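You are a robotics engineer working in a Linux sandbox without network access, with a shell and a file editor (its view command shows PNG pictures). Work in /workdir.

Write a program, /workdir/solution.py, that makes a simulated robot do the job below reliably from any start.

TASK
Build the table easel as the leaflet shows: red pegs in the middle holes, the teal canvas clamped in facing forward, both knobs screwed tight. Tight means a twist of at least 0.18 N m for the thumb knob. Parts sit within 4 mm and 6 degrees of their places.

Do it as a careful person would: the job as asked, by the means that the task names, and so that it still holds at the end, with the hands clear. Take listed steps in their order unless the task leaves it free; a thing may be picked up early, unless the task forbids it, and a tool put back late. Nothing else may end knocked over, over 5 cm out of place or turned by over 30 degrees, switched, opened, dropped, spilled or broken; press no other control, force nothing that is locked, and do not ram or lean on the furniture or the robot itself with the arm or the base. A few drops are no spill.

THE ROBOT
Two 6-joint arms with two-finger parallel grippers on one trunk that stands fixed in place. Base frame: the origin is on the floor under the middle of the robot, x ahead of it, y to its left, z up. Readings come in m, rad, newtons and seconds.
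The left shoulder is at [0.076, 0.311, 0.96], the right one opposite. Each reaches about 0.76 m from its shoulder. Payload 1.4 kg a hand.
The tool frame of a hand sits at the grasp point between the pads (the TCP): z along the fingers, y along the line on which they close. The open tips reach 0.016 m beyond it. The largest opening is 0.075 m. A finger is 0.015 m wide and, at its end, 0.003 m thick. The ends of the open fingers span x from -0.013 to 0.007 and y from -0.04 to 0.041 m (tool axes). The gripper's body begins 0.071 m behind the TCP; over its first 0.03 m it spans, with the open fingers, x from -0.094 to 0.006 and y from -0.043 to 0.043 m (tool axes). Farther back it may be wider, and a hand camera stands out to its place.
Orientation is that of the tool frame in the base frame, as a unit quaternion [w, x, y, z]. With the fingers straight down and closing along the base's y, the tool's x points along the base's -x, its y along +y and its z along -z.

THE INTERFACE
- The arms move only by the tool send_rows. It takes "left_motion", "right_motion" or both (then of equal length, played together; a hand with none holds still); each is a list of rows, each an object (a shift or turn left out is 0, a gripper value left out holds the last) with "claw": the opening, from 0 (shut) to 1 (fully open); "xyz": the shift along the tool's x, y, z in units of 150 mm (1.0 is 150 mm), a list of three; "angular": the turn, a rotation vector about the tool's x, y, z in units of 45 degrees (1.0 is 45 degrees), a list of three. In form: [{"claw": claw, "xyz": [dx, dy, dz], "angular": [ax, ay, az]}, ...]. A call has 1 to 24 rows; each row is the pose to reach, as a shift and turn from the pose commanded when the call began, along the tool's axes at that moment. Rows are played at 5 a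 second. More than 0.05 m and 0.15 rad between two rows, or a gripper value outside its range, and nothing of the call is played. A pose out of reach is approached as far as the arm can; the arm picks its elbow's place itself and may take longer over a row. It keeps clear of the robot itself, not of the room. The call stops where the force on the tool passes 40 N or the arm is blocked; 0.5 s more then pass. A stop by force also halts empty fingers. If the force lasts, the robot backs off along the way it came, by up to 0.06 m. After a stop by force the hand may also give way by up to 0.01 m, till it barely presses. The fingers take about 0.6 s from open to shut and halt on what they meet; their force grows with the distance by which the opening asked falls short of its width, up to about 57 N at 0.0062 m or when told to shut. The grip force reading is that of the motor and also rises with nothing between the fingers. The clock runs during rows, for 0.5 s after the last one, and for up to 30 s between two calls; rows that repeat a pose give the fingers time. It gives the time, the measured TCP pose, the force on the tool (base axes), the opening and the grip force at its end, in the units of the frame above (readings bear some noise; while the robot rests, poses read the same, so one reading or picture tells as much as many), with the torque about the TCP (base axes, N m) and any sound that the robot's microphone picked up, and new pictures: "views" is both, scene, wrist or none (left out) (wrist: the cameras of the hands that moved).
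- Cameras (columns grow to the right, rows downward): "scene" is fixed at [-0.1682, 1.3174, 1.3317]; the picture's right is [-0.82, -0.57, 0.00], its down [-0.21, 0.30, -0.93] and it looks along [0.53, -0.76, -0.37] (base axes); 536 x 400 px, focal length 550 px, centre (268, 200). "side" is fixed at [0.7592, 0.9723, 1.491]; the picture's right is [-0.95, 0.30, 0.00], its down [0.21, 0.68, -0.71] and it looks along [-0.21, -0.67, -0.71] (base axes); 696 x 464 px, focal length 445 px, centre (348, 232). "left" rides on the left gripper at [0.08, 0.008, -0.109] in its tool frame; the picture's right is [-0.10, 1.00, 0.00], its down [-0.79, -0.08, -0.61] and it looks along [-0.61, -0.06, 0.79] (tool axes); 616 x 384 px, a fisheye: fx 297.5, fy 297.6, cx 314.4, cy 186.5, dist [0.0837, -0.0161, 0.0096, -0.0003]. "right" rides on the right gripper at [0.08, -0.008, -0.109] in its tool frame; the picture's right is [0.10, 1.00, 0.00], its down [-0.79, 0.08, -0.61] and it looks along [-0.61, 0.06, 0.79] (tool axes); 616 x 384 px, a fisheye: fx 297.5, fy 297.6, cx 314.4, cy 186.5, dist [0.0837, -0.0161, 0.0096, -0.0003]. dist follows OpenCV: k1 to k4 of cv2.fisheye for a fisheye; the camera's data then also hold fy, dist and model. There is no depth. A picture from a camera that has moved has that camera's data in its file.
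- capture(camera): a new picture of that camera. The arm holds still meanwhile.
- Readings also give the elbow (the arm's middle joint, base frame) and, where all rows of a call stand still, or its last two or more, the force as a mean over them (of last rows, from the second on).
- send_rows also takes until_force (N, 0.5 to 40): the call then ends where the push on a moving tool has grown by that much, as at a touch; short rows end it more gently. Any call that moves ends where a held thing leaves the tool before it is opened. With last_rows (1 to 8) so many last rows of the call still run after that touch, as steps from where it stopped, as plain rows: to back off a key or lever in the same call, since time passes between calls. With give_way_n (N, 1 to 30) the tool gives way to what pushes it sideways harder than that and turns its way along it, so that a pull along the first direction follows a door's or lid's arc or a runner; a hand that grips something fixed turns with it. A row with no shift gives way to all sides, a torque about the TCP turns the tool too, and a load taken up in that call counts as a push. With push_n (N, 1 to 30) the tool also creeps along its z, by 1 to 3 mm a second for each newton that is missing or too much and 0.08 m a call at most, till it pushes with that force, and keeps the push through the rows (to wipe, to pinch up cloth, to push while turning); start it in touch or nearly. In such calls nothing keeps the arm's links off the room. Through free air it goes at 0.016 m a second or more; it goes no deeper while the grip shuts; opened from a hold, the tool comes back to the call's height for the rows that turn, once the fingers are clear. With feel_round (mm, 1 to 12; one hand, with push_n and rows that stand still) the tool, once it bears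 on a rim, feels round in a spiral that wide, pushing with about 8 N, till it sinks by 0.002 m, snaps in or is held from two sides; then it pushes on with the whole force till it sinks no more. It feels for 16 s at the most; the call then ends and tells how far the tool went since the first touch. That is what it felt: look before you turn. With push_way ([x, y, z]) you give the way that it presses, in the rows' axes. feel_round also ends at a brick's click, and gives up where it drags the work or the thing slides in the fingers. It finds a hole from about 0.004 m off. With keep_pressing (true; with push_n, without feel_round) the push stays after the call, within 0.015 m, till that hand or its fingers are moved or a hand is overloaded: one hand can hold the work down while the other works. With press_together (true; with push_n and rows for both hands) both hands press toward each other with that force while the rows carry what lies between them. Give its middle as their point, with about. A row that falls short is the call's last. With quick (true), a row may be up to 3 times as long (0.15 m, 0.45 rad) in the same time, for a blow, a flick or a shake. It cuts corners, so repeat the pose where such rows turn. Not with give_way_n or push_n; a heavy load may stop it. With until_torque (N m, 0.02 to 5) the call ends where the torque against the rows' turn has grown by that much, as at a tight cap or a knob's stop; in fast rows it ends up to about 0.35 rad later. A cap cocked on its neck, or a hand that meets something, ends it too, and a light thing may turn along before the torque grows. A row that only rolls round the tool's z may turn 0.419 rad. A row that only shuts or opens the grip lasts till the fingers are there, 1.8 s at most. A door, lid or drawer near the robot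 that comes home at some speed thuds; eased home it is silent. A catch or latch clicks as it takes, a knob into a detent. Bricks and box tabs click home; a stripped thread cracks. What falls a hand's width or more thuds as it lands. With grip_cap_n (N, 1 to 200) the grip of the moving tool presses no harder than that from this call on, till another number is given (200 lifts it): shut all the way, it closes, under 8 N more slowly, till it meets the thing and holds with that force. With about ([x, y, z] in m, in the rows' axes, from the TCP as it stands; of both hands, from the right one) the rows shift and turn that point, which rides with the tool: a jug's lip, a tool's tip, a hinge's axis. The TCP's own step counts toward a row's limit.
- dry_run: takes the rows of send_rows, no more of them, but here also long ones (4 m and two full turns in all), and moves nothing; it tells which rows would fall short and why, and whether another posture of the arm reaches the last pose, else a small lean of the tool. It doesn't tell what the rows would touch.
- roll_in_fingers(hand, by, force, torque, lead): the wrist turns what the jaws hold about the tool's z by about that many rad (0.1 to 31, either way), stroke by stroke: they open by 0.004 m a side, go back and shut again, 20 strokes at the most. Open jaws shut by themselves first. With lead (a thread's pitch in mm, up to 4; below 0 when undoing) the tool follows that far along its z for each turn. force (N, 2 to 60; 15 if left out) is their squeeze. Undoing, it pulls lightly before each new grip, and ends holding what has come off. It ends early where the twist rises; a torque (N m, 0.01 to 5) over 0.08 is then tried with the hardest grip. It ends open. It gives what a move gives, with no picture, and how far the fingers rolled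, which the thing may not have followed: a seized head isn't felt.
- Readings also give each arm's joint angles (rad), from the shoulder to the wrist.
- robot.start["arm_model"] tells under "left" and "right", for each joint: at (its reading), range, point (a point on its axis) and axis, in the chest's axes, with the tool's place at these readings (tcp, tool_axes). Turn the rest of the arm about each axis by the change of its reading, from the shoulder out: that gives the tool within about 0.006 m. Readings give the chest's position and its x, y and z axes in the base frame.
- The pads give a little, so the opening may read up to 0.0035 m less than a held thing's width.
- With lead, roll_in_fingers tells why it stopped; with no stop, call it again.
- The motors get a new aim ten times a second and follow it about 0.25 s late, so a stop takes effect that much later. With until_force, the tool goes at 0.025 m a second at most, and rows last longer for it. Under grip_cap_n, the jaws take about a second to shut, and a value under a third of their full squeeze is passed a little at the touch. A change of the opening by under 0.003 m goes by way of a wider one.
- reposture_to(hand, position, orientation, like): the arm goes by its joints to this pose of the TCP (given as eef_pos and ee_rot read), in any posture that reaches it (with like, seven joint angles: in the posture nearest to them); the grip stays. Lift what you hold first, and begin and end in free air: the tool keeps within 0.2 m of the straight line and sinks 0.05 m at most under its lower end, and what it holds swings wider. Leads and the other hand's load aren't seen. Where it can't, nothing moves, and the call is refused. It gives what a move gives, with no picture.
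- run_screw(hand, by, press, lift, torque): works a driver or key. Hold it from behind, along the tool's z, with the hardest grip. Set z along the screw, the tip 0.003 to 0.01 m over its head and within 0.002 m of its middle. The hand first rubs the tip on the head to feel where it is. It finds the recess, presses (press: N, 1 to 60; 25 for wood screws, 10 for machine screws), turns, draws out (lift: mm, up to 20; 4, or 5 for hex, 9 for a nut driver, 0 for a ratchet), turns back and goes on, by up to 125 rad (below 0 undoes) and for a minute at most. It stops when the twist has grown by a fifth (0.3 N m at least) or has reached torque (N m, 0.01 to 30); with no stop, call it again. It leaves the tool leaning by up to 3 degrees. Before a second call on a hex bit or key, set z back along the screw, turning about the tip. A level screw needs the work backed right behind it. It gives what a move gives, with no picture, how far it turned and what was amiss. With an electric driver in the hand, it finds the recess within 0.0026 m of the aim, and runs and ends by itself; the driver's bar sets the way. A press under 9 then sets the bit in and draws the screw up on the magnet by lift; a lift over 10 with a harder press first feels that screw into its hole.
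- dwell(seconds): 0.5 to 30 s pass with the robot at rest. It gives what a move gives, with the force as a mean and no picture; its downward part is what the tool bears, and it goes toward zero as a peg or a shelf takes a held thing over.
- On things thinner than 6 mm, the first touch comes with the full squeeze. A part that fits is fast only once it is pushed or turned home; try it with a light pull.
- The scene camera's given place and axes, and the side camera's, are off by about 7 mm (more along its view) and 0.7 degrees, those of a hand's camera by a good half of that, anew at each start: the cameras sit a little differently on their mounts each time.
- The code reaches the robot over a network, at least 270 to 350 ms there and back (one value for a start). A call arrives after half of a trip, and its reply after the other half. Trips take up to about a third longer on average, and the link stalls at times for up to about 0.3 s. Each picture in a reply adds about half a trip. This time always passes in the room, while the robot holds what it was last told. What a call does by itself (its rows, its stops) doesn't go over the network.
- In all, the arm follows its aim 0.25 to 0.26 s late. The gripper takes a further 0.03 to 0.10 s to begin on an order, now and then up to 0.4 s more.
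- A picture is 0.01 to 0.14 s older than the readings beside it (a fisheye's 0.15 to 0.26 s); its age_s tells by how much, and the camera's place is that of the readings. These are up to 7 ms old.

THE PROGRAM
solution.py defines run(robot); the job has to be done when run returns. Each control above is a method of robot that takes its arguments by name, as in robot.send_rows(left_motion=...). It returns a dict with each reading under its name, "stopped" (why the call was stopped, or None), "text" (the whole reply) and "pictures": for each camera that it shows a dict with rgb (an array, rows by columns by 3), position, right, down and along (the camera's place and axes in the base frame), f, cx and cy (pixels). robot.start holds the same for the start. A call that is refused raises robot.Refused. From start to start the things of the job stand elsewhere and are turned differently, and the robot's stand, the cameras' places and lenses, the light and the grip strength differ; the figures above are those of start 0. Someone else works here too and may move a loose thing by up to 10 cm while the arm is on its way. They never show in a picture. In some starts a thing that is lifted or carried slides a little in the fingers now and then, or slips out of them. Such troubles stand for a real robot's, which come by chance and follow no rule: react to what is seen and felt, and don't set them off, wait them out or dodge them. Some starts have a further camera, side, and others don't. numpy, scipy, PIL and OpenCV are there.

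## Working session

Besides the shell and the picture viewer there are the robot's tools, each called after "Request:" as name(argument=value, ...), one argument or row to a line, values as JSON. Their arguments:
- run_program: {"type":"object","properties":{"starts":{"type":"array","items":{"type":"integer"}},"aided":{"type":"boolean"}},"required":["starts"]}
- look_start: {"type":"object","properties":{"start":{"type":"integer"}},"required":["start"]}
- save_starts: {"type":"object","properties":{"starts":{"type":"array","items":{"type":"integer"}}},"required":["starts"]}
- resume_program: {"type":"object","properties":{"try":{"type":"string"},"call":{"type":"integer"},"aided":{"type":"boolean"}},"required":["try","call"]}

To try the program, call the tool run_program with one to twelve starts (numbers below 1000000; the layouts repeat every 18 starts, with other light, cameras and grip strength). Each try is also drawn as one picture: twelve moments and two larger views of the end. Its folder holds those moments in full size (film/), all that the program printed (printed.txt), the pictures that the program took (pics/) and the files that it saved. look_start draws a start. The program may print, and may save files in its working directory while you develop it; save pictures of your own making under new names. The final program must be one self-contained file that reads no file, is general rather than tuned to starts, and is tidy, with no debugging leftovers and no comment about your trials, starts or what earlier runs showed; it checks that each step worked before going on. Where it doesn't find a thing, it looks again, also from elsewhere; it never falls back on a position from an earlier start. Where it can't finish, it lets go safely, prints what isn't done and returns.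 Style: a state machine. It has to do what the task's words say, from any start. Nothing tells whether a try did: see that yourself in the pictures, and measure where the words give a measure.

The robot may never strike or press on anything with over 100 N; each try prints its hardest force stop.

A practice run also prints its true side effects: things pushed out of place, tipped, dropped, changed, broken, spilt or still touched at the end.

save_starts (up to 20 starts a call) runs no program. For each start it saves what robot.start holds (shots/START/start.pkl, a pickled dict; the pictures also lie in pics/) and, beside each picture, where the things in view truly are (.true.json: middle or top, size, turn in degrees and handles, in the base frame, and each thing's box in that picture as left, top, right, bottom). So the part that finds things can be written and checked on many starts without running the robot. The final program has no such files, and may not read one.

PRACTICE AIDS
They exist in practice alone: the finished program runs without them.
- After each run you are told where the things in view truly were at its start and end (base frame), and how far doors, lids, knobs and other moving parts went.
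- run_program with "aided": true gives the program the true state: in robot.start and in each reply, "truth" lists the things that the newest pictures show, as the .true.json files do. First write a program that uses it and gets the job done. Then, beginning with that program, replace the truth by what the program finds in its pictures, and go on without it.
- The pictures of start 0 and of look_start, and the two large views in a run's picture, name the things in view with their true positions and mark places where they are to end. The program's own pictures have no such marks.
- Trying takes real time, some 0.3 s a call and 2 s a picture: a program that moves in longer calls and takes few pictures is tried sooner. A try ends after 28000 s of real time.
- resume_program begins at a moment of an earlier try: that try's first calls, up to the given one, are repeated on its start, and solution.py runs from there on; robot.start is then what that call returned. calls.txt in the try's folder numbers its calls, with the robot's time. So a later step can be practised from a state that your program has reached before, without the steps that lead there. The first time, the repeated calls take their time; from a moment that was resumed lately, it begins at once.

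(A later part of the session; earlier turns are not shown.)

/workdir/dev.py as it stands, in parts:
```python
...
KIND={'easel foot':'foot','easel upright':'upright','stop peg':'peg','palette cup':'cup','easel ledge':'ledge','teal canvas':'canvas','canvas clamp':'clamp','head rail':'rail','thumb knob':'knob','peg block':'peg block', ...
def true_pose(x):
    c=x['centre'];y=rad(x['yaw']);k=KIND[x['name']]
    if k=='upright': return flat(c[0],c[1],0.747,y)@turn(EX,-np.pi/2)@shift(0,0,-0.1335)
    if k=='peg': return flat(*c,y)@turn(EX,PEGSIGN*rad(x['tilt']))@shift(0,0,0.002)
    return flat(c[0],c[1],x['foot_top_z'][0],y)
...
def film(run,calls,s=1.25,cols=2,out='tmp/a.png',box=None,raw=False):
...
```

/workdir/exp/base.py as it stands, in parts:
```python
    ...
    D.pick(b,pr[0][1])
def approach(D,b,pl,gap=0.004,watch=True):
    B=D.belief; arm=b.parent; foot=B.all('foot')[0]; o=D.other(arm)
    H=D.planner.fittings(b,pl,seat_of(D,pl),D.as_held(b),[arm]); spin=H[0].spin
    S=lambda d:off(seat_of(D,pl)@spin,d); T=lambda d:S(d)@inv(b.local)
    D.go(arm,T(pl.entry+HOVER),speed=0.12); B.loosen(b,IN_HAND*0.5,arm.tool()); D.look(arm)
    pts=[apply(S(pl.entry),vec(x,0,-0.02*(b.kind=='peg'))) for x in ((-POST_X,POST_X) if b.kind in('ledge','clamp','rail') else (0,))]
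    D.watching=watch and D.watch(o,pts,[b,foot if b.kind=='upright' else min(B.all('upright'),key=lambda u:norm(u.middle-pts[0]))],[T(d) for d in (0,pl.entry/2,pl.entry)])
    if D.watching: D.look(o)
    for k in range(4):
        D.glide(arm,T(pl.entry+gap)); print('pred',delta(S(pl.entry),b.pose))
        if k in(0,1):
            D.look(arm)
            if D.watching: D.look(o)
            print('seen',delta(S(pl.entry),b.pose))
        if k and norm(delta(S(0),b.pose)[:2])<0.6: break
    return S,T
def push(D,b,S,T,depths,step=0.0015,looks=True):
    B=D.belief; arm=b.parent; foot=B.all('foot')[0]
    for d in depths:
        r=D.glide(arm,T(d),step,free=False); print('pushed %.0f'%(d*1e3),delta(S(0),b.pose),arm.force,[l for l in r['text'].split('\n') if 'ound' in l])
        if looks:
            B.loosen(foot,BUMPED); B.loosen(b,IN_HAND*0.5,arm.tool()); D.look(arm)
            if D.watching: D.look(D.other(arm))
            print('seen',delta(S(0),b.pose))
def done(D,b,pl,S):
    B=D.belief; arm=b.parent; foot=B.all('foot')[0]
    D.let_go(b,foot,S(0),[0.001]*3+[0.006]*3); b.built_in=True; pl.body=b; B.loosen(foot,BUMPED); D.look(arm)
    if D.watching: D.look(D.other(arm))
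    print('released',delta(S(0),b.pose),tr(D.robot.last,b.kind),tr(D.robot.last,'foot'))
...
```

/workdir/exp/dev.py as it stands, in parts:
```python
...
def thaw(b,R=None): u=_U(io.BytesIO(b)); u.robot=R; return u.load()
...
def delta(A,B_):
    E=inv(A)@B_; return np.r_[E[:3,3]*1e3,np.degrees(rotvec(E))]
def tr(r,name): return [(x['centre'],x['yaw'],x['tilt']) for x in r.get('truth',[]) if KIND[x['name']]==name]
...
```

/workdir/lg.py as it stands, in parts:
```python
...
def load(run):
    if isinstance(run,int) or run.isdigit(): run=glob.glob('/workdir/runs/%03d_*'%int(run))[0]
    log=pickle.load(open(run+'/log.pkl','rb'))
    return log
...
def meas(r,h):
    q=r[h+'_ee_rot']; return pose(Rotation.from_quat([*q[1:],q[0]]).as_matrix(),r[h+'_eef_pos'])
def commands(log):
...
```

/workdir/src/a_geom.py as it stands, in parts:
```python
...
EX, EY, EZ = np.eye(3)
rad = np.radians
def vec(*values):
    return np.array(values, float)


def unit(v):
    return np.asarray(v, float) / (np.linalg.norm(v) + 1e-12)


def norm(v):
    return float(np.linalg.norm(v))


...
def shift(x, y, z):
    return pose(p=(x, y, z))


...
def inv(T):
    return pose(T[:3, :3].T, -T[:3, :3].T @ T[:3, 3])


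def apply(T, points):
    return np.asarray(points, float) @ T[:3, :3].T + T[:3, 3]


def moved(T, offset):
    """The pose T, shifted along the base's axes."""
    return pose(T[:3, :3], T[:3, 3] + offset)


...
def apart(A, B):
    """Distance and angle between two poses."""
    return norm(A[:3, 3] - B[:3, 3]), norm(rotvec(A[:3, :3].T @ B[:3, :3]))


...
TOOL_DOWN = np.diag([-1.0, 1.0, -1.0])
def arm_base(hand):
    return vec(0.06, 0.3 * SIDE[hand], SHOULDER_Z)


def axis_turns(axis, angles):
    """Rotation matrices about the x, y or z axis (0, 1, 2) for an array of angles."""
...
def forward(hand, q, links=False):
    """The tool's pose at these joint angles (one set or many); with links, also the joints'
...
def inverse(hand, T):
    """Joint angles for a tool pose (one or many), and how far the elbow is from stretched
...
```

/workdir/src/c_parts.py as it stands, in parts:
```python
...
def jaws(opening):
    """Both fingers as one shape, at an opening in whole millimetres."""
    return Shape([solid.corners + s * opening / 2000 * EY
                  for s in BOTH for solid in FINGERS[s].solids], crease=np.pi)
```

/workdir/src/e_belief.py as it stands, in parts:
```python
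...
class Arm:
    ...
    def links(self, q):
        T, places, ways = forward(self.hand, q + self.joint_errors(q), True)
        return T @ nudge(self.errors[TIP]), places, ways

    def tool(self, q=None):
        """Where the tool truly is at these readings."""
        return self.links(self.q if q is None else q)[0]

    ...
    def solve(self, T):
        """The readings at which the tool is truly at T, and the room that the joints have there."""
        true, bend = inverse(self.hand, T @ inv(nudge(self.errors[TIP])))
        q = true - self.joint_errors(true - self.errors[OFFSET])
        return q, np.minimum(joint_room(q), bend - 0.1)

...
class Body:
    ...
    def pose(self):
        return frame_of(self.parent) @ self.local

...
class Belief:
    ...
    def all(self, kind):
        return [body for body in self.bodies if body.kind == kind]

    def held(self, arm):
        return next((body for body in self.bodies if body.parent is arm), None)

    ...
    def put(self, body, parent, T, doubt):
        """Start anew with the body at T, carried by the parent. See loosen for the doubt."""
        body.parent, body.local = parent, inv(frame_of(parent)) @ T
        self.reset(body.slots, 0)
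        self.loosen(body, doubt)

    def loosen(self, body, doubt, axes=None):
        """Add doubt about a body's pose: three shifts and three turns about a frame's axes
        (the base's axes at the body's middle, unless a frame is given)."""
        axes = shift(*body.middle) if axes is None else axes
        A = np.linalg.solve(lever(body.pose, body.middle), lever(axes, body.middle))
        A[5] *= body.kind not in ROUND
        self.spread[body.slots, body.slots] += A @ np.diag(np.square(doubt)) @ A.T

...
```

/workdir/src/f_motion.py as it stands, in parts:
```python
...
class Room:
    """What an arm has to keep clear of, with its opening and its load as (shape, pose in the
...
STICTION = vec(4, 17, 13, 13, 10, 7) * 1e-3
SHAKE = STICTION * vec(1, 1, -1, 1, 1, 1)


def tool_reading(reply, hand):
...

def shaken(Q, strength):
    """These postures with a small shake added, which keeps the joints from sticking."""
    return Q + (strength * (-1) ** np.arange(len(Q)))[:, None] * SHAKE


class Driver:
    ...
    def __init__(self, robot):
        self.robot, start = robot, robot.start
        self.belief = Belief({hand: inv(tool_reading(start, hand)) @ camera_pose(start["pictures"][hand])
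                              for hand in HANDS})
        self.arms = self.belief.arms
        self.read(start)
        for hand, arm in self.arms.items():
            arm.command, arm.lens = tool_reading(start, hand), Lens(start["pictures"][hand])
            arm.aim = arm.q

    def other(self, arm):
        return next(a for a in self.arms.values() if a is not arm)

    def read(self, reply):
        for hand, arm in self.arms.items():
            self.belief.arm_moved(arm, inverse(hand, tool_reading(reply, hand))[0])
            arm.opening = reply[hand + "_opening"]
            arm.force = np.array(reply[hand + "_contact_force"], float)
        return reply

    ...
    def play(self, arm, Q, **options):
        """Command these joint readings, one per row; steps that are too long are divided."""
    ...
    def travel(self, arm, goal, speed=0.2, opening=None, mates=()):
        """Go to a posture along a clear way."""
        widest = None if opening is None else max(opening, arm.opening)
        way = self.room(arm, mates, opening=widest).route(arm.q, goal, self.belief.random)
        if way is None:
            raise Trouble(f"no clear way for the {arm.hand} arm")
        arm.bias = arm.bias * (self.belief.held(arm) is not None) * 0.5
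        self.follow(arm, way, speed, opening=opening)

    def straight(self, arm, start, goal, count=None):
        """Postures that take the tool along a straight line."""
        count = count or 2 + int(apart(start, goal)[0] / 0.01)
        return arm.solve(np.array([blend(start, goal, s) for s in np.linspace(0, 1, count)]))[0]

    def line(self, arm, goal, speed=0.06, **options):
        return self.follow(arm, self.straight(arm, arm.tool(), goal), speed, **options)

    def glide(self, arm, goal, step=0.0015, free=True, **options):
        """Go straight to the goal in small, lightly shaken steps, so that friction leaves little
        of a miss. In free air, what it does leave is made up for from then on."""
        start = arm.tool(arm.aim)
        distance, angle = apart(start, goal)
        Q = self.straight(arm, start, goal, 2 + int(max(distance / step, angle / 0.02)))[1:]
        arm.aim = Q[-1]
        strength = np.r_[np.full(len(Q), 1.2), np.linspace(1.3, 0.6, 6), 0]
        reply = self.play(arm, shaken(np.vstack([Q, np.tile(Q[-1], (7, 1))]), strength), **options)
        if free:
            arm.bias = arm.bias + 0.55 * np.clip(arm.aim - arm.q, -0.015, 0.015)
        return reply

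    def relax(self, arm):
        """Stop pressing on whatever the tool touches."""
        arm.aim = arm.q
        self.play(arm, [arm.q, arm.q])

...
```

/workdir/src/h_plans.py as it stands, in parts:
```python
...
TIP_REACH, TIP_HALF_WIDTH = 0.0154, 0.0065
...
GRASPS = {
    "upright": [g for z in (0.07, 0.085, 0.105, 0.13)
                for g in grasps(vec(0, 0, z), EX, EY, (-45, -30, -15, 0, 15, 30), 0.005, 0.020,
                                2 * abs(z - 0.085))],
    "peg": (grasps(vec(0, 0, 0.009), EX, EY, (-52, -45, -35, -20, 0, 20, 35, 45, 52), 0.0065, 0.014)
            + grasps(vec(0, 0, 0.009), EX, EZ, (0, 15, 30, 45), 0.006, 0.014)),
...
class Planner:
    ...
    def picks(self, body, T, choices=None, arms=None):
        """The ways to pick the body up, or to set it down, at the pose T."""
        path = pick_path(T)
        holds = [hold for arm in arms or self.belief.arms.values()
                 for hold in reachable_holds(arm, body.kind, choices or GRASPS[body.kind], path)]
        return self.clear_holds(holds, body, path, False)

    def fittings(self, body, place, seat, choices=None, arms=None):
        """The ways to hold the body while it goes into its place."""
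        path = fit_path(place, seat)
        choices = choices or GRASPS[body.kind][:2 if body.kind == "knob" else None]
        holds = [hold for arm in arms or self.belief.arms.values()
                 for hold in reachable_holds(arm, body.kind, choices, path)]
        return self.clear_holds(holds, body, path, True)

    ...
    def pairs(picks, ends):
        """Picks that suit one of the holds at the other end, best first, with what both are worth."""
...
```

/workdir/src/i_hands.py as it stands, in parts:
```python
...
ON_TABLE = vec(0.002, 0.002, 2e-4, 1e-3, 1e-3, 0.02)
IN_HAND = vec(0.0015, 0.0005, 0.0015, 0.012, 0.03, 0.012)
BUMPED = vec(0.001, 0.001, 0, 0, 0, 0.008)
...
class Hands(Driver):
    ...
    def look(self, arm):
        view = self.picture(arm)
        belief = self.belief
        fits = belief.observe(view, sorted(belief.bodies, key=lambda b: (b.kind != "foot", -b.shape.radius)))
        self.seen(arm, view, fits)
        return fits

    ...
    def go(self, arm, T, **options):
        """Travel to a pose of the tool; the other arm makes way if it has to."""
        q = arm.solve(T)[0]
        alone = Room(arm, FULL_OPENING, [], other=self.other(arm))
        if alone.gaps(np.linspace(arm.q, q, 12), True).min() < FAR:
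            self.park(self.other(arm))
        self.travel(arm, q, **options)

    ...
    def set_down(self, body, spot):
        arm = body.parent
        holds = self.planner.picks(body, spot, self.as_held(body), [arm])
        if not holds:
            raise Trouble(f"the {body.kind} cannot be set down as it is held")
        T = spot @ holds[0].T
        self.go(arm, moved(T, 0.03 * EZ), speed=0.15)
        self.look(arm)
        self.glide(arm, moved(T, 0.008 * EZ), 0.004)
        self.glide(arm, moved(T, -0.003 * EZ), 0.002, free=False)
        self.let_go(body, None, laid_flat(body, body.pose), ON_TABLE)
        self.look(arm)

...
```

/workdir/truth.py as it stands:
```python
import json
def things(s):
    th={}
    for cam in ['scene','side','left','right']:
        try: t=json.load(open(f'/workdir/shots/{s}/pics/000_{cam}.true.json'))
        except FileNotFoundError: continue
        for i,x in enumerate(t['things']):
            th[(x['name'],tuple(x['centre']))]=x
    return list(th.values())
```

Request:
run_program(
  starts=[0],
  aided=true,
)

```text
start 0: the program ran to its end; ended at 271 s after 118 calls; force stops 0; side effects: none; picture: runs/010_start0/film.png
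truly, at the start (base frame, m): easel foot middle [0.528, 0.221, 0.769], turned -94.0 degrees; easel upright middle [0.54, 0.376, 0.747], turned -94.0 degrees; stop peg middle [0.74, 0.046, 0.747], turned 112.0 degrees; palette cup middle [0.427, -0.079, 0.754], turned -113.0 degrees; easel upright middle [0.528, 0.442, 0.747], turned -86.0 degrees; stop peg middle [0.578, -0.293, 0.747], turned -1.0 degrees; palette cup middle [0.568, 0.0, 0.754], turned 176.0 degrees; easel ledge middle [0.55, 0.585, 0.75], turned 143.0 degrees; teal canvas middle [0.665, -0.018, 0.797], turned -90.0 degrees; canvas clamp middle [0.452, 0.021, 0.748], turned 167.0 degrees; head rail middle [0.47, -0.166, 0.746], turned 153.0 degrees; thumb knob middle [0.742, -0.078, 0.75], turned 180.0 degrees; thumb knob middle [0.509, -0.267, 0.75], turned -110.0 degrees; peg block middle [0.612, -0.175, 0.753], turned -90.0 degrees; canvas block middle [0.665, -0.018, 0.753], turned -90.0 degrees
truly, at the end (base frame, m): easel foot middle [0.492, 0.217, 0.769], turned -28.0 degrees; easel upright middle [0.54, 0.2, 0.888], turned -28.0 degrees; stop peg middle [0.74, 0.046, 0.747], turned 112.0 degrees; palette cup middle [0.427, -0.079, 0.754], turned -113.0 degrees; easel upright middle [0.452, 0.247, 0.888], turned -28.0 degrees; palette cup middle [0.568, 0.0, 0.754], turned 176.0 degrees; easel ledge middle [0.55, 0.585, 0.75], turned 143.0 degrees; teal canvas middle [0.665, -0.018, 0.797], turned -90.0 degrees; canvas clamp middle [0.452, 0.021, 0.748], turned 167.0 degrees; head rail middle [0.47, -0.166, 0.746], turned 153.0 degrees; thumb knob middle [0.742, -0.078, 0.75], turned 180.0 degrees; thumb knob middle [0.509, -0.267, 0.75], turned -110.0 degrees; canvas block middle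 [0.665, -0.018, 0.753], turned -90.0 degrees; peg block middle [0.612, -0.175, 0.753], turned -90.0 degrees
 can 0.69/40 peg 0.99/7
  look r 82 foo 0.91/137 led 0.62/54 upr 0.68/111 upr 0.63/144 cla 0.81/26
seen [  -1.4    0.3    1.0    0.5   -0.2   -0.1]
pred [   0.0    1.1    0.3    0.7   -0.2    0.1]
  look l 84 foo 0.86/5 lea 0.61/111 upr 0.97/109 upr 0.91/93 can 0.92/15 can 0.69/40 peg 0.94/9
  look r 85 foo 0.91/137 led 0.68/52 upr 0.68/108 upr 0.63/145 cla 0.82/25
seen [   0.0    0.9   -0.9    0.8   -0.1    0.2]
pred [  -0.6    0.6    2.1    0.4    0.1   -0.2]
pred [  -0.1    0.7    2.1    0.3   -0.0    0.1]
pushed 26 [  -0.3   -0.9   32.8   -0.9    0.2   -0.0] [  -2.8    0.0    2.1] []
  look l 89 foo 0.87/4 lea 0.60/111 upr 0.98/106 upr 0.90/93 can 0.97/9 can 0.70/42 peg 1.00/6
  look r 90 foo 0.91/136 led 0.66/53 upr 0.70/104 upr 0.62/145 cla 0.80/22
seen [   0.3   -0.6   32.4   -0.6   -0.0    0.2]
pushed -4 [   0.3   -4.8   12.0   -2.5    0.1    0.4] [  -4.3    0.1    4.1] []
  look l 93 foo 0.77/16 lea 0.61/114 upr 0.99/103 upr 0.89/125 can 0.84/6 can 0.63/44
  look r 94 foo 0.91/138 led 0.66/54 upr 0.68/103 upr 0.21/147 cla 0.78/22
seen [   1.2    0.4   11.4    0.3   -0.0    0.3]
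pushed -18 [   0.9   -9.2    5.7   -4.4   -0.1    0.3] [  -6.1    0.3    6.2] []
  look l 96 foo 0.96/29 lea 0.64/107 upr 1.00/106 upr 0.88/122 can 0.47/30
  look r 97 foo 0.92/134 led 0.80/26 upr 0.75/97 upr 0.20/145 cla 0.82/22
seen [   0.9   -0.4    5.1   -0.5    0.1    1.0]
  look l 101 lea 0.56/105 upr 0.97/112 upr 0.69/127 can 0.53/31
  look r 102 foo 0.92/137 led 0.65/57 upr 0.73/96 upr 0.58/155 cla 0.79/21
released [   1.1    0.5   -0.5    0.0    0.1   -0.0] [([0.535, 0.169, 0.888], -94.0, 13), ([0.542, 0.269, 0.888], -94.0, 13)] [([0.531, 0.22, 0.769], -94.0, 0)]
CK u1 call 102
easel 5 (np.float64(1.1902883864960598), 'right', 70)
  look r 105 foo 0.72/126 lea 0.55/62 led 0.55/35 upr 0.75/13 upr 0.69/72 can 0.85/43 can 0.50/23 cla 0.80/148 rai 0.71/9 peg 0.85/47 cup 0.30/17 cup 0.44/31
  look r 107 foo 0.66/118 lea 0.48/50 upr 0.66/58 can 0.90/41 can 0.37/20 cla 0.63/179 rai 0.73/7 peg 0.88/47 cup 0.26/7 cup 0.41/28
  grip miss [   0.4    0.7    0.3    0.0    0.0    0.2] opening 0.0279
  look r 112 foo 0.65/120 lea 0.51/49 upr 0.75/49 can 0.90/30 can 0.34/20 cla 0.71/166 rai 0.44/7 peg 0.95/47 cup 0.31/26
lifted [  -0.4   -0.3    1.3    0.5   -0.1    0.3] [  -1.1   -4.3    1.4    0.0   -0.5    0.5]
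  look r 118 foo 0.67/122 lea 0.57/21 led 0.61/27 upr 0.89/75 can 0.94/31 can 0.70/50 cup 0.74/27
easel at [  22.2   -1.9    0.2   -0.1   -0.1   -2.4]
CK moved call 118
```

```bash
cd /workdir; export OMP_NUM_THREADS=1 OPENBLAS_NUM_THREADS=1; grep -v "^  look" runs/010_start0/printed.txt | sed -n '15,45p' | cut -c1-150; python3 -c "
from dev import *
film(10,[85,97,102,105],1.25)"
```

```text
CK cal call 26
fetch upright 19 12 (np.float64(1.2579967421678182), 'left', 31)
  grip miss [  -0.9   -0.5   -0.7    0.1   -0.2   -0.1] opening 0.019
  in hand change [   0.0    0.0    0.0    0.0    0.0    0.0]
pred [  -0.6   -1.1    4.9   -0.3    0.2   -0.1]
seen [   1.5   -0.3    2.2   -0.0   -0.1    0.3]
pred [   0.5    0.4    2.8    0.3    0.0    0.4]
seen [   2.4    0.7    0.5    0.5   -0.4    0.4]
pred [   1.2    1.7   -0.4    0.8   -0.1   -0.2]
pred [   0.6    1.3    0.5    0.6   -0.1    0.0]
pushed 26 [  -1.1   -0.5   28.8   -0.4    0.2    0.2] [  -1.2    0.6   -0.1] []
seen [  -0.4    0.6   26.8    0.6   -0.1    0.4]
pushed -4 [  -1.5   -0.8    4.6   -1.2    0.3    0.2] [  -5.3    1.5    5.2] []
seen [  -0.3    0.6    4.4    0.7   -0.2    0.2]
pushed -18 [  -2.1   -8.2    4.4   -3.6    1.1    0.5] [  -3.2    1.6    2.1] []
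seen [  -0.3    0.5    2.3    0.6    0.6    0.3]
released [  -2.0    0.0   -1.2    0.3    0.5    0.1] [([0.533, 0.169, 0.888], -93.0, 13), ([0.528, 0.442, 0.747], -86.0, 90)] [([0.529, 0.219, 0.769],
CK u0 call 64
fetch upright 12 12 (np.float64(1.2583864017028887), 'left', 31)
  grip miss [  -0.2    0.4   -1.4   -0.2   -0.3    0.0] opening 0.0193
  in hand change [   0.4    1.8   -0.2    0.2   -0.1   -0.1]
pred [  -0.5    0.1    1.9    0.3    0.0   -0.1]
seen [  -1.4    0.3    1.0    0.5   -0.2   -0.1]
pred [   0.0    1.1    0.3    0.7   -0.2    0.1]
seen [   0.0    0.9   -0.9    0.8   -0.1    0.2]
pred [  -0.6    0.6    2.1    0.4    0.1   -0.2]
pred [  -0.1    0.7    2.1    0.3   -0.0    0.1]
pushed 26 [  -0.3   -0.9   32.8   -0.9    0.2   -0.0] [  -2.8    0.0    2.1] []
seen [   0.3   -0.6   32.4   -0.6   -0.0    0.2]
pushed -4 [   0.3   -4.8   12.0   -2.5    0.1    0.4] [  -4.3    0.1    4.1] []
seen [   1.2    0.4   11.4    0.3   -0.0    0.3]
```

View /workdir/tmp/a.png

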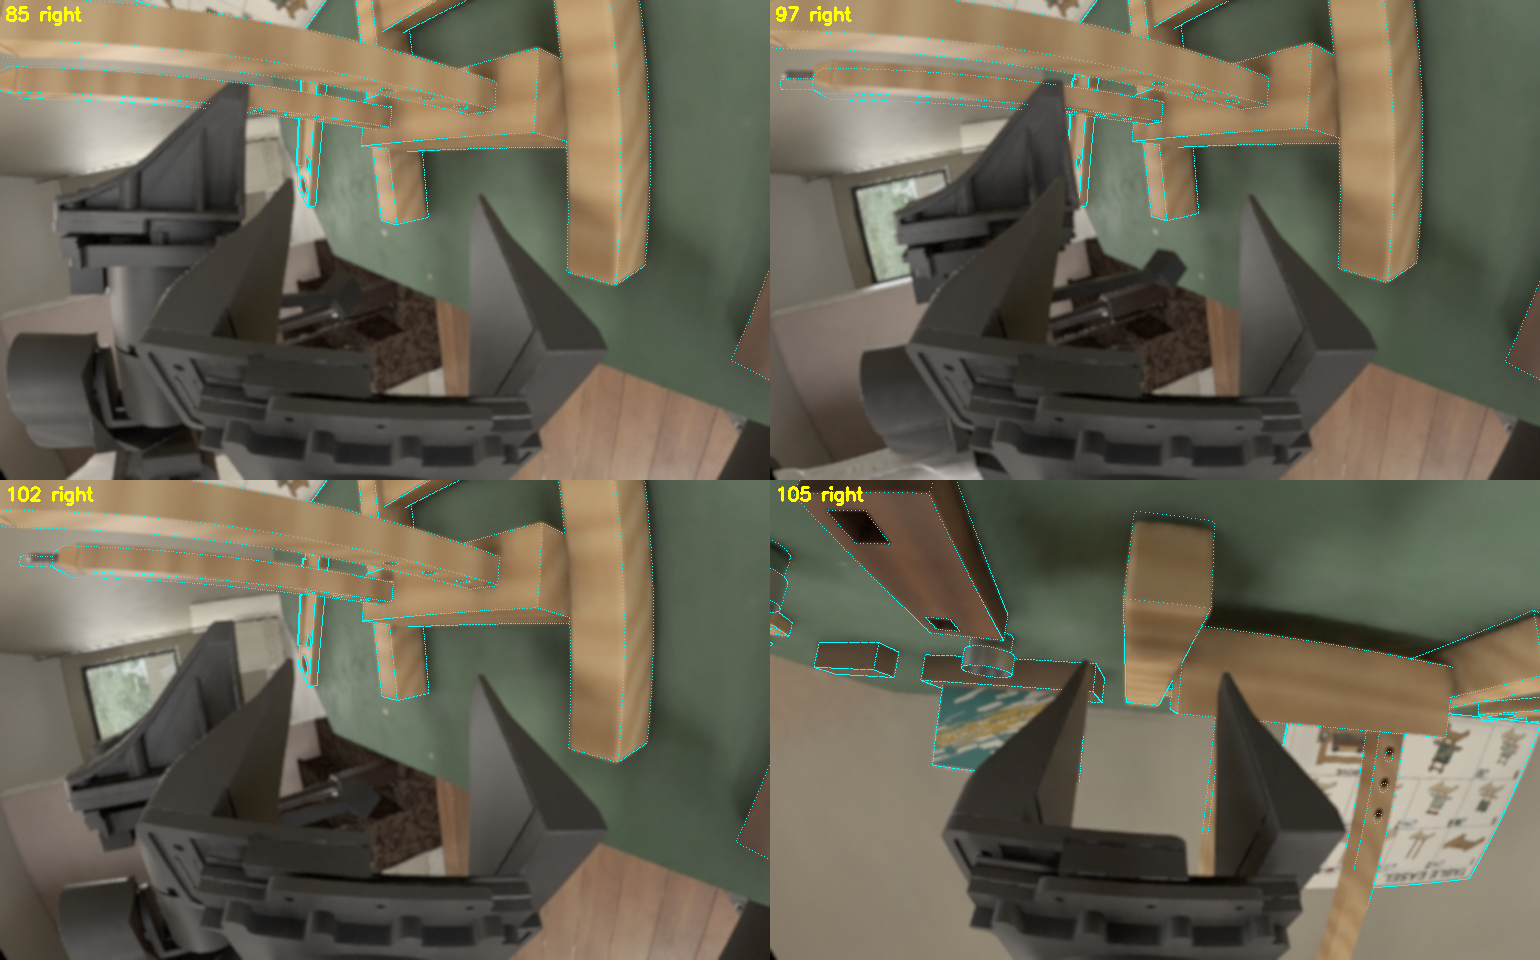

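```bash
cd /workdir; export OMP_NUM_THREADS=1 OPENBLAS_NUM_THREADS=1; python3 - <<'E'
from lg import *
log=load(10); num={}; n=0
for i,(name,kw,r) in enumerate(log):
    if name not in('note','start'): n+=1
    num[i]=n
for i,h,C,r in commands(log):
    kw=log[i][1]; n=len(kw.get(h+'_motion',[]))
    if (h=='left' and 36<num[i]<101) or num[i]>108:
        qc=inverse(h,C)[0]; q=inverse(h,meas(r,h))[0]
        print(num[i],h[0],'%2d'%n,'q',np.degrees(q)[1:4],'err',(q-qc)*1e3,'F',np.array(r[h+'_contact_force']),np.array(r[h+'_wrist_torque'])[1])
print(log[[k for k in num if num[k]==95][0]][2]['text'][:900])
E
```

```text
41 l 24 q [  18.0  141.0  -57.4] err [   4.0   13.4   -7.0   -0.9   -0.9    3.1] F [   1.6   -0.4    0.3] 0.0
42 l  3 q [  18.1  140.9  -57.3] err [  -0.4   -0.1    3.4  -10.5   -2.1   -0.0] F [  -0.3    0.8   -0.8] -0.03
45 l 10 q [  18.0  140.4  -56.3] err [  -1.9    0.4    0.3    2.0    6.3    1.8] F [  -0.9    0.2   -0.9] -0.06
48 l  9 q [  18.0  140.5  -56.1] err [   4.3    2.5    3.6    7.9   -6.8    0.9] F [   0.8   -1.0   -0.2] 0.04
49 l  8 q [  18.0  140.5  -56.4] err [   2.9    5.0    4.4    8.3   -3.5    1.0] F [   0.1    0.0   -1.2] 0.02
50 l 16 q [  19.9  141.5  -60.1] err [  -1.1   -0.8    3.4    4.2    5.2    2.3] F [  -1.2    0.6   -0.1] -0.01
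53 l 24 q [  25.5  144.1  -69.6] err [   1.7  -11.7   -3.5   30.8    9.5    4.3] F [   0.7   -0.4   -1.3] -0.24
54 l  3 q [  26.3  144.1  -70.8] err [  -2.0  -13.7    8.9   -1.6    7.1   -3.9] F [  -5.3    1.5    5.2] 0.22
57 l 13 q [  31.2  145.1  -80.9] err [   1.2  -19.7    0.8  -32.8   11.6   -3.9] F [  -3.2    1.6    2.1] 0.02
60 l  2 q [  31.2  145.1  -81.1] err [  -0.5   -1.7    8.0    3.6    0.4   -0.3] F [  -1.6    1.2   -0.5] -0.21
61 l  2 q [  31.1  145.1  -80.9] err [  -0.1   -3.0    7.8    6.3   -1.5    1.4] F [  -0.1    0.6   -1.3] 0.02
62 l  6 q [  22.5  149.6  -77.6] err [   3.6    6.6   -6.3   -4.3  -13.3   -6.9] F [   1.3    0.0   -1.4] -0.03
67 l 16 q [  61.5   52.8   64.1] err [  -2.1  -14.7    2.6   -8.0    5.8    6.1] F [  -2.7   -0.8    0.3] -0.03
69 l 14 q [  63.7   55.6   59.4] err [  -1.7   -2.0    5.7   -4.2    0.5   -0.7] F [   0.7    0.8    0.4] 0.0
71 l 12 q [  64.4   56.9   56.9] err [  -0.1  -12.2   17.3  -11.0   -1.6   -0.7] F [   3.7    0.4    0.0] 0.04
72 l  2 q [  64.5   56.8   57.0] err [  -0.6  -11.8   16.4   -9.0    0.9   -0.3] F [  -3.1   -0.7    0.6] -0.01
73 l  6 q [  62.3   53.6   63.1] err [   0.9   21.8   17.4  -17.8   -1.7   -1.8] F [  -0.6   -0.3   -2.5] -0.03
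75 l 23 q [  16.4  140.6  -55.6] err [   2.6  -11.3   -4.1   27.1    6.6   -5.3] F [   1.9    0.0    0.4] 0.09
80 l 17 q [  18.9  142.1  -60.4] err [  -0.1    1.1    3.9   -0.8   -1.2    0.8] F [   0.2    0.7   -2.4] -0.05
83 l  8 q [  18.9  142.0  -60.1] err [  -2.9    3.2    3.2    7.5    4.3   -2.0] F [   0.7   -0.4   -2.4] -0.03
86 l  8 q [  18.8  142.0  -60.3] err [  -0.3    3.0    2.7   10.2   -3.3    0.8] F [  -0.1    0.0    0.1] 0.05
87 l  8 q [  18.8  142.1  -60.5] err [  -2.1    4.3    3.9   10.4    1.9   -0.1] F [   1.7   -0.1   -0.5] 0.0
88 l 16 q [  20.2  143.2  -64.1] err [  -1.1  -11.9    5.3    7.7    0.2    2.6] F [  -2.8    0.0    2.1] 0.29
91 l 24 q [  26.7  145.2  -74.4] err [  -0.1   -5.6   -6.4    0.9   15.8    7.5] F [   2.4    0.5   -0.6] -0.38
92 l  4 q [  26.7  145.1  -74.3] err [  -2.8  -22.1    5.0   -9.9    8.4    2.0] F [  -4.3    0.1    4.1] 0.29
95 l 12 q [  33.4  146.0  -86.5] err [  -1.6  -17.7    3.8  -46.4    5.6   -2.5] F [  -6.1    0.3    6.2] 0.44
98 l  2 q [  33.2  146.0  -86.4] err [  -0.6   -3.0    8.7    7.5   -1.5    0.6] F [  -3.3    0.3    1.8] 0.18
99 l  2 q [  33.2  146.0  -86.3] err [  -0.9   -3.3    8.3    8.3   -1.2    0.7] F [   0.2    1.2    0.7] 0.0
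100 l  8 q [  19.0  154.1  -81.2] err [   2.2   11.9   -8.9   -7.6   -5.7   -0.4] F [   0.4    0.1   -1.3] -0.01
109 r  8 q [  62.9   64.2   21.8] err [  -1.4   -5.9    6.6   -3.6    1.3    1.5] F [  -0.7    0.3   -0.1] 0.04
110 r  2 q [  63.0   64.0   22.0] err [  -1.1   -4.1    3.4   -0.1   -1.2   -1.1] F [   0.4    1.3    0.2] 0.07
111 r  5 q [  62.8   63.6   23.0] err [  -2.5   37.7   18.8  -41.7    1.6    0.1] F [   0.8   -0.2   -4.0] -0.1
113 r 18 q [  66.2   57.2   12.6] err [  -8.0   -5.6   28.2  -17.2  -63.0  -31.5] F [  -2.9   -2.6   -2.2] -0.07
114 r  6 q [  68.0   56.4   11.1] err [ -21.5  -16.1    6.4   15.8  -46.9  -31.1] F [  -1.0   -4.3    1.1] 0.28
115 r  2 q [  68.0   56.2   11.4] err [  -5.0   -7.4    4.4    2.9    0.2    2.6] F [   3.3    2.2   -0.1] -0.01
116 r  2 q [  67.8   56.6   11.0] err [  -4.8   -9.5   12.1   -5.2   -1.0    0.6] F [  -0.6   -0.1    0.8] 0.0
117 r  8 q [  64.5   53.9   17.8] err [  -6.4   27.4    9.7  -16.0    6.7    7.8] F [   0.9    1.1   -0.3] -0.04
time_s: 220.1
left_eef_pos: [0.5244, 0.2666, 0.8795]
left_ee_rot: [0.688, 0.012, 0.725, -0.024]
left_contact_force: [-6.1, 0.3, 6.2]
left_wrist_torque: [0.02, 0.44, -0.02]
left_opening: 0.0193
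left_grasp_force: 56.9
left_joint angles: [0.08, 0.583, 0.0, 2.548, -1.506, 1.599, 0.021]
left_elbow: [0.2237, 0.2869, 1.179]
right_eef_pos: [0.4572, 0.1647, 0.883]
right_ee_rot: [-0.516, 0.816, -0.227, 0.132]
right_contact_force: [-1.7, -1.2, 0.9]
right_wrist_torque: [-0.03, 0.01, -0.03]
right_opening: 0.075
right_grasp_force: 0.1
right_joint angles: [0.897, 0.747, 0.0, 1.777, -0.501, 1.435, -1.616]
right_elbow: [0.1845, -0.1413, 1.1569]
left joints allow a turn about the tool's z of: [1.047, -0.873]
chest position: [-0.0001, 0.0002, 0.96]
chest axes: [[1.0, 0.0, 0.0002], [0.0, 1.0, 0.0], [-0.0002, 0.0, 1.0]]
```

```bash
cd /workdir; export OMP_NUM_THREADS=1 OPENBLAS_NUM_THREADS=1; python3 - <<'E'
from lg import *
X=[];Y=[]
for run in (10,8):
  log=load(run)
  for i,h,C,r in commands(log):
    qc=inverse(h,C)[0]; q=inverse(h,meas(r,h))[0]; T,P,W=forward(h,q,True)
    F=np.array(r[h+'_contact_force']);M=np.array(r[h+'_wrist_torque'])
    tau=(W*(np.cross(T[:3,3]-P,F)+M)).sum(1); X.append((q-qc)*1e3);Y.append(tau)
X=np.array(X);Y=np.array(Y)
ims=[]
for j in range(6):
    k=np.polyfit(X[:,j],Y[:,j],1); print(j,k[0]*1e3,np.corrcoef(X[:,j],Y[:,j])[0,1],X[:,j].std(),Y[:,j].std())
E
```

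```text
0 24.853239427724812 0.31916009776550336 4.182987991253012 0.325732454645041
1 15.521694902214566 0.3550929669528862 13.260118521381465 0.5796214884858472
2 32.284365881235594 0.5157730971839688 9.04072948243476 0.5658965541975329
3 1.9136312373871336 0.061547920478190445 13.705916780353556 0.42614064430019194
4 3.624882567944997 0.28471168864511964 10.209005155307384 0.12997866367777142
5 5.199440311076122 0.5227838180239225 6.679213993170679 0.06642932180583715
```

```bash
cd /workdir; export OMP_NUM_THREADS=1 OPENBLAS_NUM_THREADS=1
python3 - <<'E'
s=open('src/f_motion.py').read()
a=s.index("    def glide(self"); b=s.index("    def relax")
s=s[:a]+'''    def glide(self, arm, goal, step=0.0015, against=None, **options):
        """Go straight to the goal in small, lightly shaken steps, so that friction leaves little
        of a miss. What it does leave is made up for from then on, except along the direction
        against, in which the tool may have met something. Gives the lag in that direction."""
        start = arm.tool(arm.aim)
        distance, angle = apart(start, goal)
        Q = self.straight(arm, start, goal, 2 + int(max(distance / step, angle / 0.02)))[1:]
        arm.aim = Q[-1]
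        strength = np.r_[np.full(len(Q), 1.2), np.linspace(1.3, 0.6, 6), 0]
        self.play(arm, shaken(np.vstack([Q, np.tile(Q[-1], (7, 1))]), strength), **options)
        against = np.zeros(3) if against is None else against
        lag = (goal - arm.tool())[:3, 3] @ against
        miss = arm.solve(moved(goal, -lag * against))[0] - arm.q
        arm.bias = arm.bias + np.clip(0.85 * miss - 0.3 * np.clip(miss, -0.008, 0.008), -0.05, 0.05)
        return lag

'''+s[b:]
s=s.replace('''        arm.aim = arm.q
        self.play(arm, [arm.q, arm.q])''','''        arm.aim, arm.bias = arm.q, np.zeros(6)
        self.play(arm, [arm.q, arm.q])''')
s=s.replace("arm.bias = arm.bias * (self.belief.held(arm) is not None) * 0.5","arm.bias = arm.bias * (self.belief.held(arm) is not None) * 0.7")
s=s.replace('''SHAKE = STICTION * vec(1, 1, -1, 1, 1, 1)
''','''SHAKE = STICTION * vec(1, 1, -1, 1, 1, 1)
STIFFNESS = vec(80, 80, 80, 10, 10, 10)
''')
s=s.replace('''def shaken(Q''','''def give(arm, Q, force, point):
    """By how much the commands must lead the joints for a point of the tool to exert this force."""
    T, places, ways = arm.links(Q)
    levers = (T[..., :3, :] @ np.r_[point, 1])[..., None, :] - places
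    return (ways * np.cross(levers, force)).sum(-1) / STIFFNESS


def shaken(Q''')
open('src/f_motion.py','w').write(s)
s=open('src/i_hands.py').read()
s=s.replace("self.glide(arm, moved(T, -0.003 * EZ), 0.002, free=False)","self.glide(arm, moved(T, -0.003 * EZ), 0.002, -EZ)")
s+='''
    def drag(self, body, arm, T, way):
        """Press the shut fingertips on the body, with the tool at T, and draw it along the table."""
        touch = inv(body.pose) @ T
        self.go(arm, moved(T, 0.035 * EZ), opening=0.0)
        self.look(arm)
        T = body.pose @ touch
        self.glide(arm, moved(T, 0.008 * EZ), 0.004)
        self.glide(arm, moved(T, 0.004 * EZ))
        self.glide(arm, moved(T, -0.002 * EZ), against=-EZ)
        Q = self.straight(arm, T, moved(T, way), 3 + int(norm(way) / 0.003))
        lead = give(arm, Q, -4 * EZ + 2 * unit(way), TIP_REACH * EZ)
        self.play(arm, (Q + lead)[[0, 0, *range(len(Q)), -1]])
        print("  dragged", (arm.tool()[:3, 3] - T[:3, 3]) * 1e3, way * 1e3, arm.force)
        self.relax(arm)
        self.line(arm, moved(arm.tool(), 0.035 * EZ))
'''
open('src/i_hands.py','w').write(s)
s=open('src/h_plans.py').read()
s+='''
    def presses(self, body, point, way):
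        """Poses, best first, in which an arm's shut fingertips can press on this point of the
        body and go that way, as (worth, arm, pose)."""
        rest = [(b.shape, b.pose) for b in self.belief.bodies if b is not body]
        tilt, yaw, roll = (a.ravel() for a in np.meshgrid(
            rad(np.arange(30, 76, 3)), rad(np.arange(-36, 37, 6)), rad(np.arange(-105, 106, 15))))
        found = []
        for arm in self.belief.arms.values():
            out = point - arm_base(arm.hand)
            poses = np.tile(np.eye(4), (len(tilt), 1, 1))
            poses[:, :3, :3] = (axis_turns(2, np.arctan2(out[1], out[0]) + yaw) @ axis_turns(1, -tilt)
                                @ axis_turns(2, roll) @ TOOL_DOWN)
            tips = poses[:, :3, :3] @ jaws(0).corners[jaws(0).corners[:, 2] > 0].T
            low = np.exp(-(tips[:, 2] - tips[:, 2].min(1, keepdims=True)) / 0.001)
            poses[:, :3, 3] = point - np.einsum("nij,nj->ni", tips, low / low.sum(1, keepdims=True))
            spare = arm.solve(poses)[1]
            poses, spare = poses[spare > 0], spare[spare > 0]
            for offset in (0 * EZ, 0.035 * EZ, way / 2, way):
                if len(poses):
                    Q, room = arm.solve(poses + shift(*offset) - np.eye(4))
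                    gaps = Room(arm, 0.0, rest).gaps(Q, True)
                    spare = np.minimum(np.minimum(spare, room), 30 * (gaps - 0.002))
                    poses, spare = poses[spare > 0], spare[spare > 0]
            found += [(worth, arm, T) for worth, T in zip(spare, poses)]
        return sorted(found, key=lambda item: -item[0])
'''
open('src/h_plans.py','w').write(s)
s=open('exp/base.py').read()
a=s.index("def push(");b=s.index("def done(")
s=s[:a]+'''def push(D,b,S,T,depths,step=0.0015,looks=True):
    B=D.belief; arm=b.parent; foot=B.all('foot')[0]
    for d in depths:
        lag=D.glide(arm,T(d),step,-S(0)[:3,2]); print('pushed %.0f'%(d*1e3),delta(S(0),b.pose),arm.force,'bias',arm.bias*1e3,[l for l in D.robot.last['text'].split('\\n') if 'ound' in l])
    if looks:
        B.loosen(foot,BUMPED); B.loosen(b,IN_HAND*0.7,arm.tool()); D.look(arm)
        if D.watching: D.look(D.other(arm))
        print('seen',delta(S(0),b.pose),tr(D.robot.last,b.kind))
'''+s[b:]
s=s.replace("gap=0.004","gap=0.006")
s=s.replace("print('pred',delta(S(pl.entry),b.pose))","print('pred',delta(S(pl.entry),b.pose),'bias',arm.bias*1e3)")
s+='''
def retrack(D,arm,b):
    "dev only: take the truth"
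    r=D.robot.capture(camera=arm.hand); x=min([x for x in r['truth'] if KIND[x['name']]==b.kind],key=lambda x:norm(np.array(x['centre'])-b.middle))
    print('truth',x['centre'],x['yaw'],x['tilt'],'moved',(np.array(x['centre'])-b.middle)*1e3); D.belief.put(b,None,true_pose(x),ON_TABLE)
'''
open('exp/base.py','w').write(s)
E
cat > t12.py <<'E'
from dev import *
D=thaw(open('runs/010_start0/ck_moved.pkl','rb').read())[1]; B=D.belief; P=D.planner
for b in B.all('peg')+B.all('knob'):
    p=apply(b.pose,vec(0,0,0.008))+0.007*EZ if b.kind=='peg' else apply(b.pose,vec(0,0,0.02))
    for way in (vec(-0.02,0,0),vec(-0.015,0.015,0),vec(-0.012,-0.015,0)):
        t=time.time(); F=P.presses(b,p,way); print(b.kind,p*1e3,len(F),F and (round(F[0][0],3),F[0][1].hand,np.degrees(F[0][1].solve(F[0][2])[0])),time.time()-t)
for pl in D.steps[1]:
    b=B.all('peg')[1]; F=P.fittings(b,pl,B.all('foot')[0].pose@pl.local); K=P.picks(b,b.pose); pr=P.pairs(K,F)
    print([(h.arm.hand[0],GRASPS['peg'].index(h.grasp),round(h.worth,2),round(h.gap*1e3,1)) for h in F if GRASPS['peg'].index(h.grasp)<18][:8],[(GRASPS['peg'].index(h.grasp),round(h.worth,2)) for h in K],pr and pr[0][0])
E
python3 t12.py
```

```text
peg [ 749.0   48.7  754.1] 0 [] 1.2550044059753418
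peg [ 749.0   48.7  754.1] 0 [] 1.1790742874145508
peg [ 749.0   48.7  754.1] 0 [] 1.1774556636810303
peg [ 576.0 -305.4  753.9] 1960 (np.float64(0.84), 'right', array([   1.0,   46.1,   90.4,   14.8,  -16.7,  -65.7])) 3.224996566772461
peg [ 576.0 -305.4  753.9] 1948 (np.float64(0.84), 'right', array([   2.9,   49.7,   82.5,   20.0,  -17.5,  -37.7])) 3.529531478881836
peg [ 576.0 -305.4  753.9] 1945 (np.float64(0.84), 'right', array([   1.0,   46.1,   90.4,   14.8,  -16.7,  -65.7])) 2.8820714950561523
knob [ 742.0  -78.0  760.0] 4 (np.float64(0.025), 'right', array([  10.9,   82.4,   44.3,   -9.2,   18.0,  -82.2])) 1.3123385906219482
knob [ 742.0  -78.0  760.0] 0 [] 1.402855634689331
knob [ 742.0  -78.0  760.0] 13 (np.float64(0.125), 'right', array([  11.0,   86.9,   29.7,    4.2,   17.4,  -66.4])) 1.3934578895568848
knob [ 506.7 -268.5  759.9] 2436 (np.float64(0.84), 'right', array([   5.9,   33.7,  111.7,    5.7,  -16.8,  -65.9])) 2.2075273990631104
knob [ 506.7 -268.5  759.9] 2439 (np.float64(0.84), 'right', array([   5.9,   33.7,  111.7,    5.7,  -16.8,  -65.9])) 2.5059382915496826
knob [ 506.7 -268.5  759.9] 2385 (np.float64(0.84), 'right', array([   5.9,   33.7,  111.7,    5.7,  -16.8,  -65.9])) 2.4422202110290527
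[('r', 0, np.float64(0.84), np.float64(4.4)), ('r', 0, np.float64(0.83), np.float64(4.2)), ('r', 0, np.float64(0.82), np.float64(4.0)), ('r', 0, np.float64(0.81), np.float64(4.2)), ('r', 0, np.float64(0.8), np.float64(4.3)), ('l', 1, np.float64(0.79), np.float64(4.7)), ('l', 1, np.float64(0.78), np.float64(4.3)), ('r', 2, np.float64(0.77), np.float64(3.5))] [(9, np.float64(0.89)), (8, np.float64(0.88)), (11, np.float64(0.86)), (6, np.float64(0.85)), (7, np.float64(0.72)), (13, np.float64(0.71)), (4, np.float64(0.6))] 0.8482760177362405
[('r', 0, np.float64(0.79), np.float64(3.6)), ('r', 0, np.float64(0.78), np.float64(3.7)), ('r', 0, np.float64(0.77), np.float64(3.6)), ('r', 0, np.float64(0.75), np.float64(3.6)), ('l', 1, np.float64(0.75), np.float64(3.9)), ('l', 1, np.float64(0.74), np.float64(3.5)), ('l', 1, np.float64(0.73), np.float64(4.0)), ('l', 1, np.float64(0.73), np.float64(3.9))] [(9, np.float64(0.89)), (8, np.float64(0.88)), (11, np.float64(0.86)), (6, np.float64(0.85)), (7, np.float64(0.72)), (13, np.float64(0.71)), (4, np.float64(0.6))] 0.8739558609586926
```

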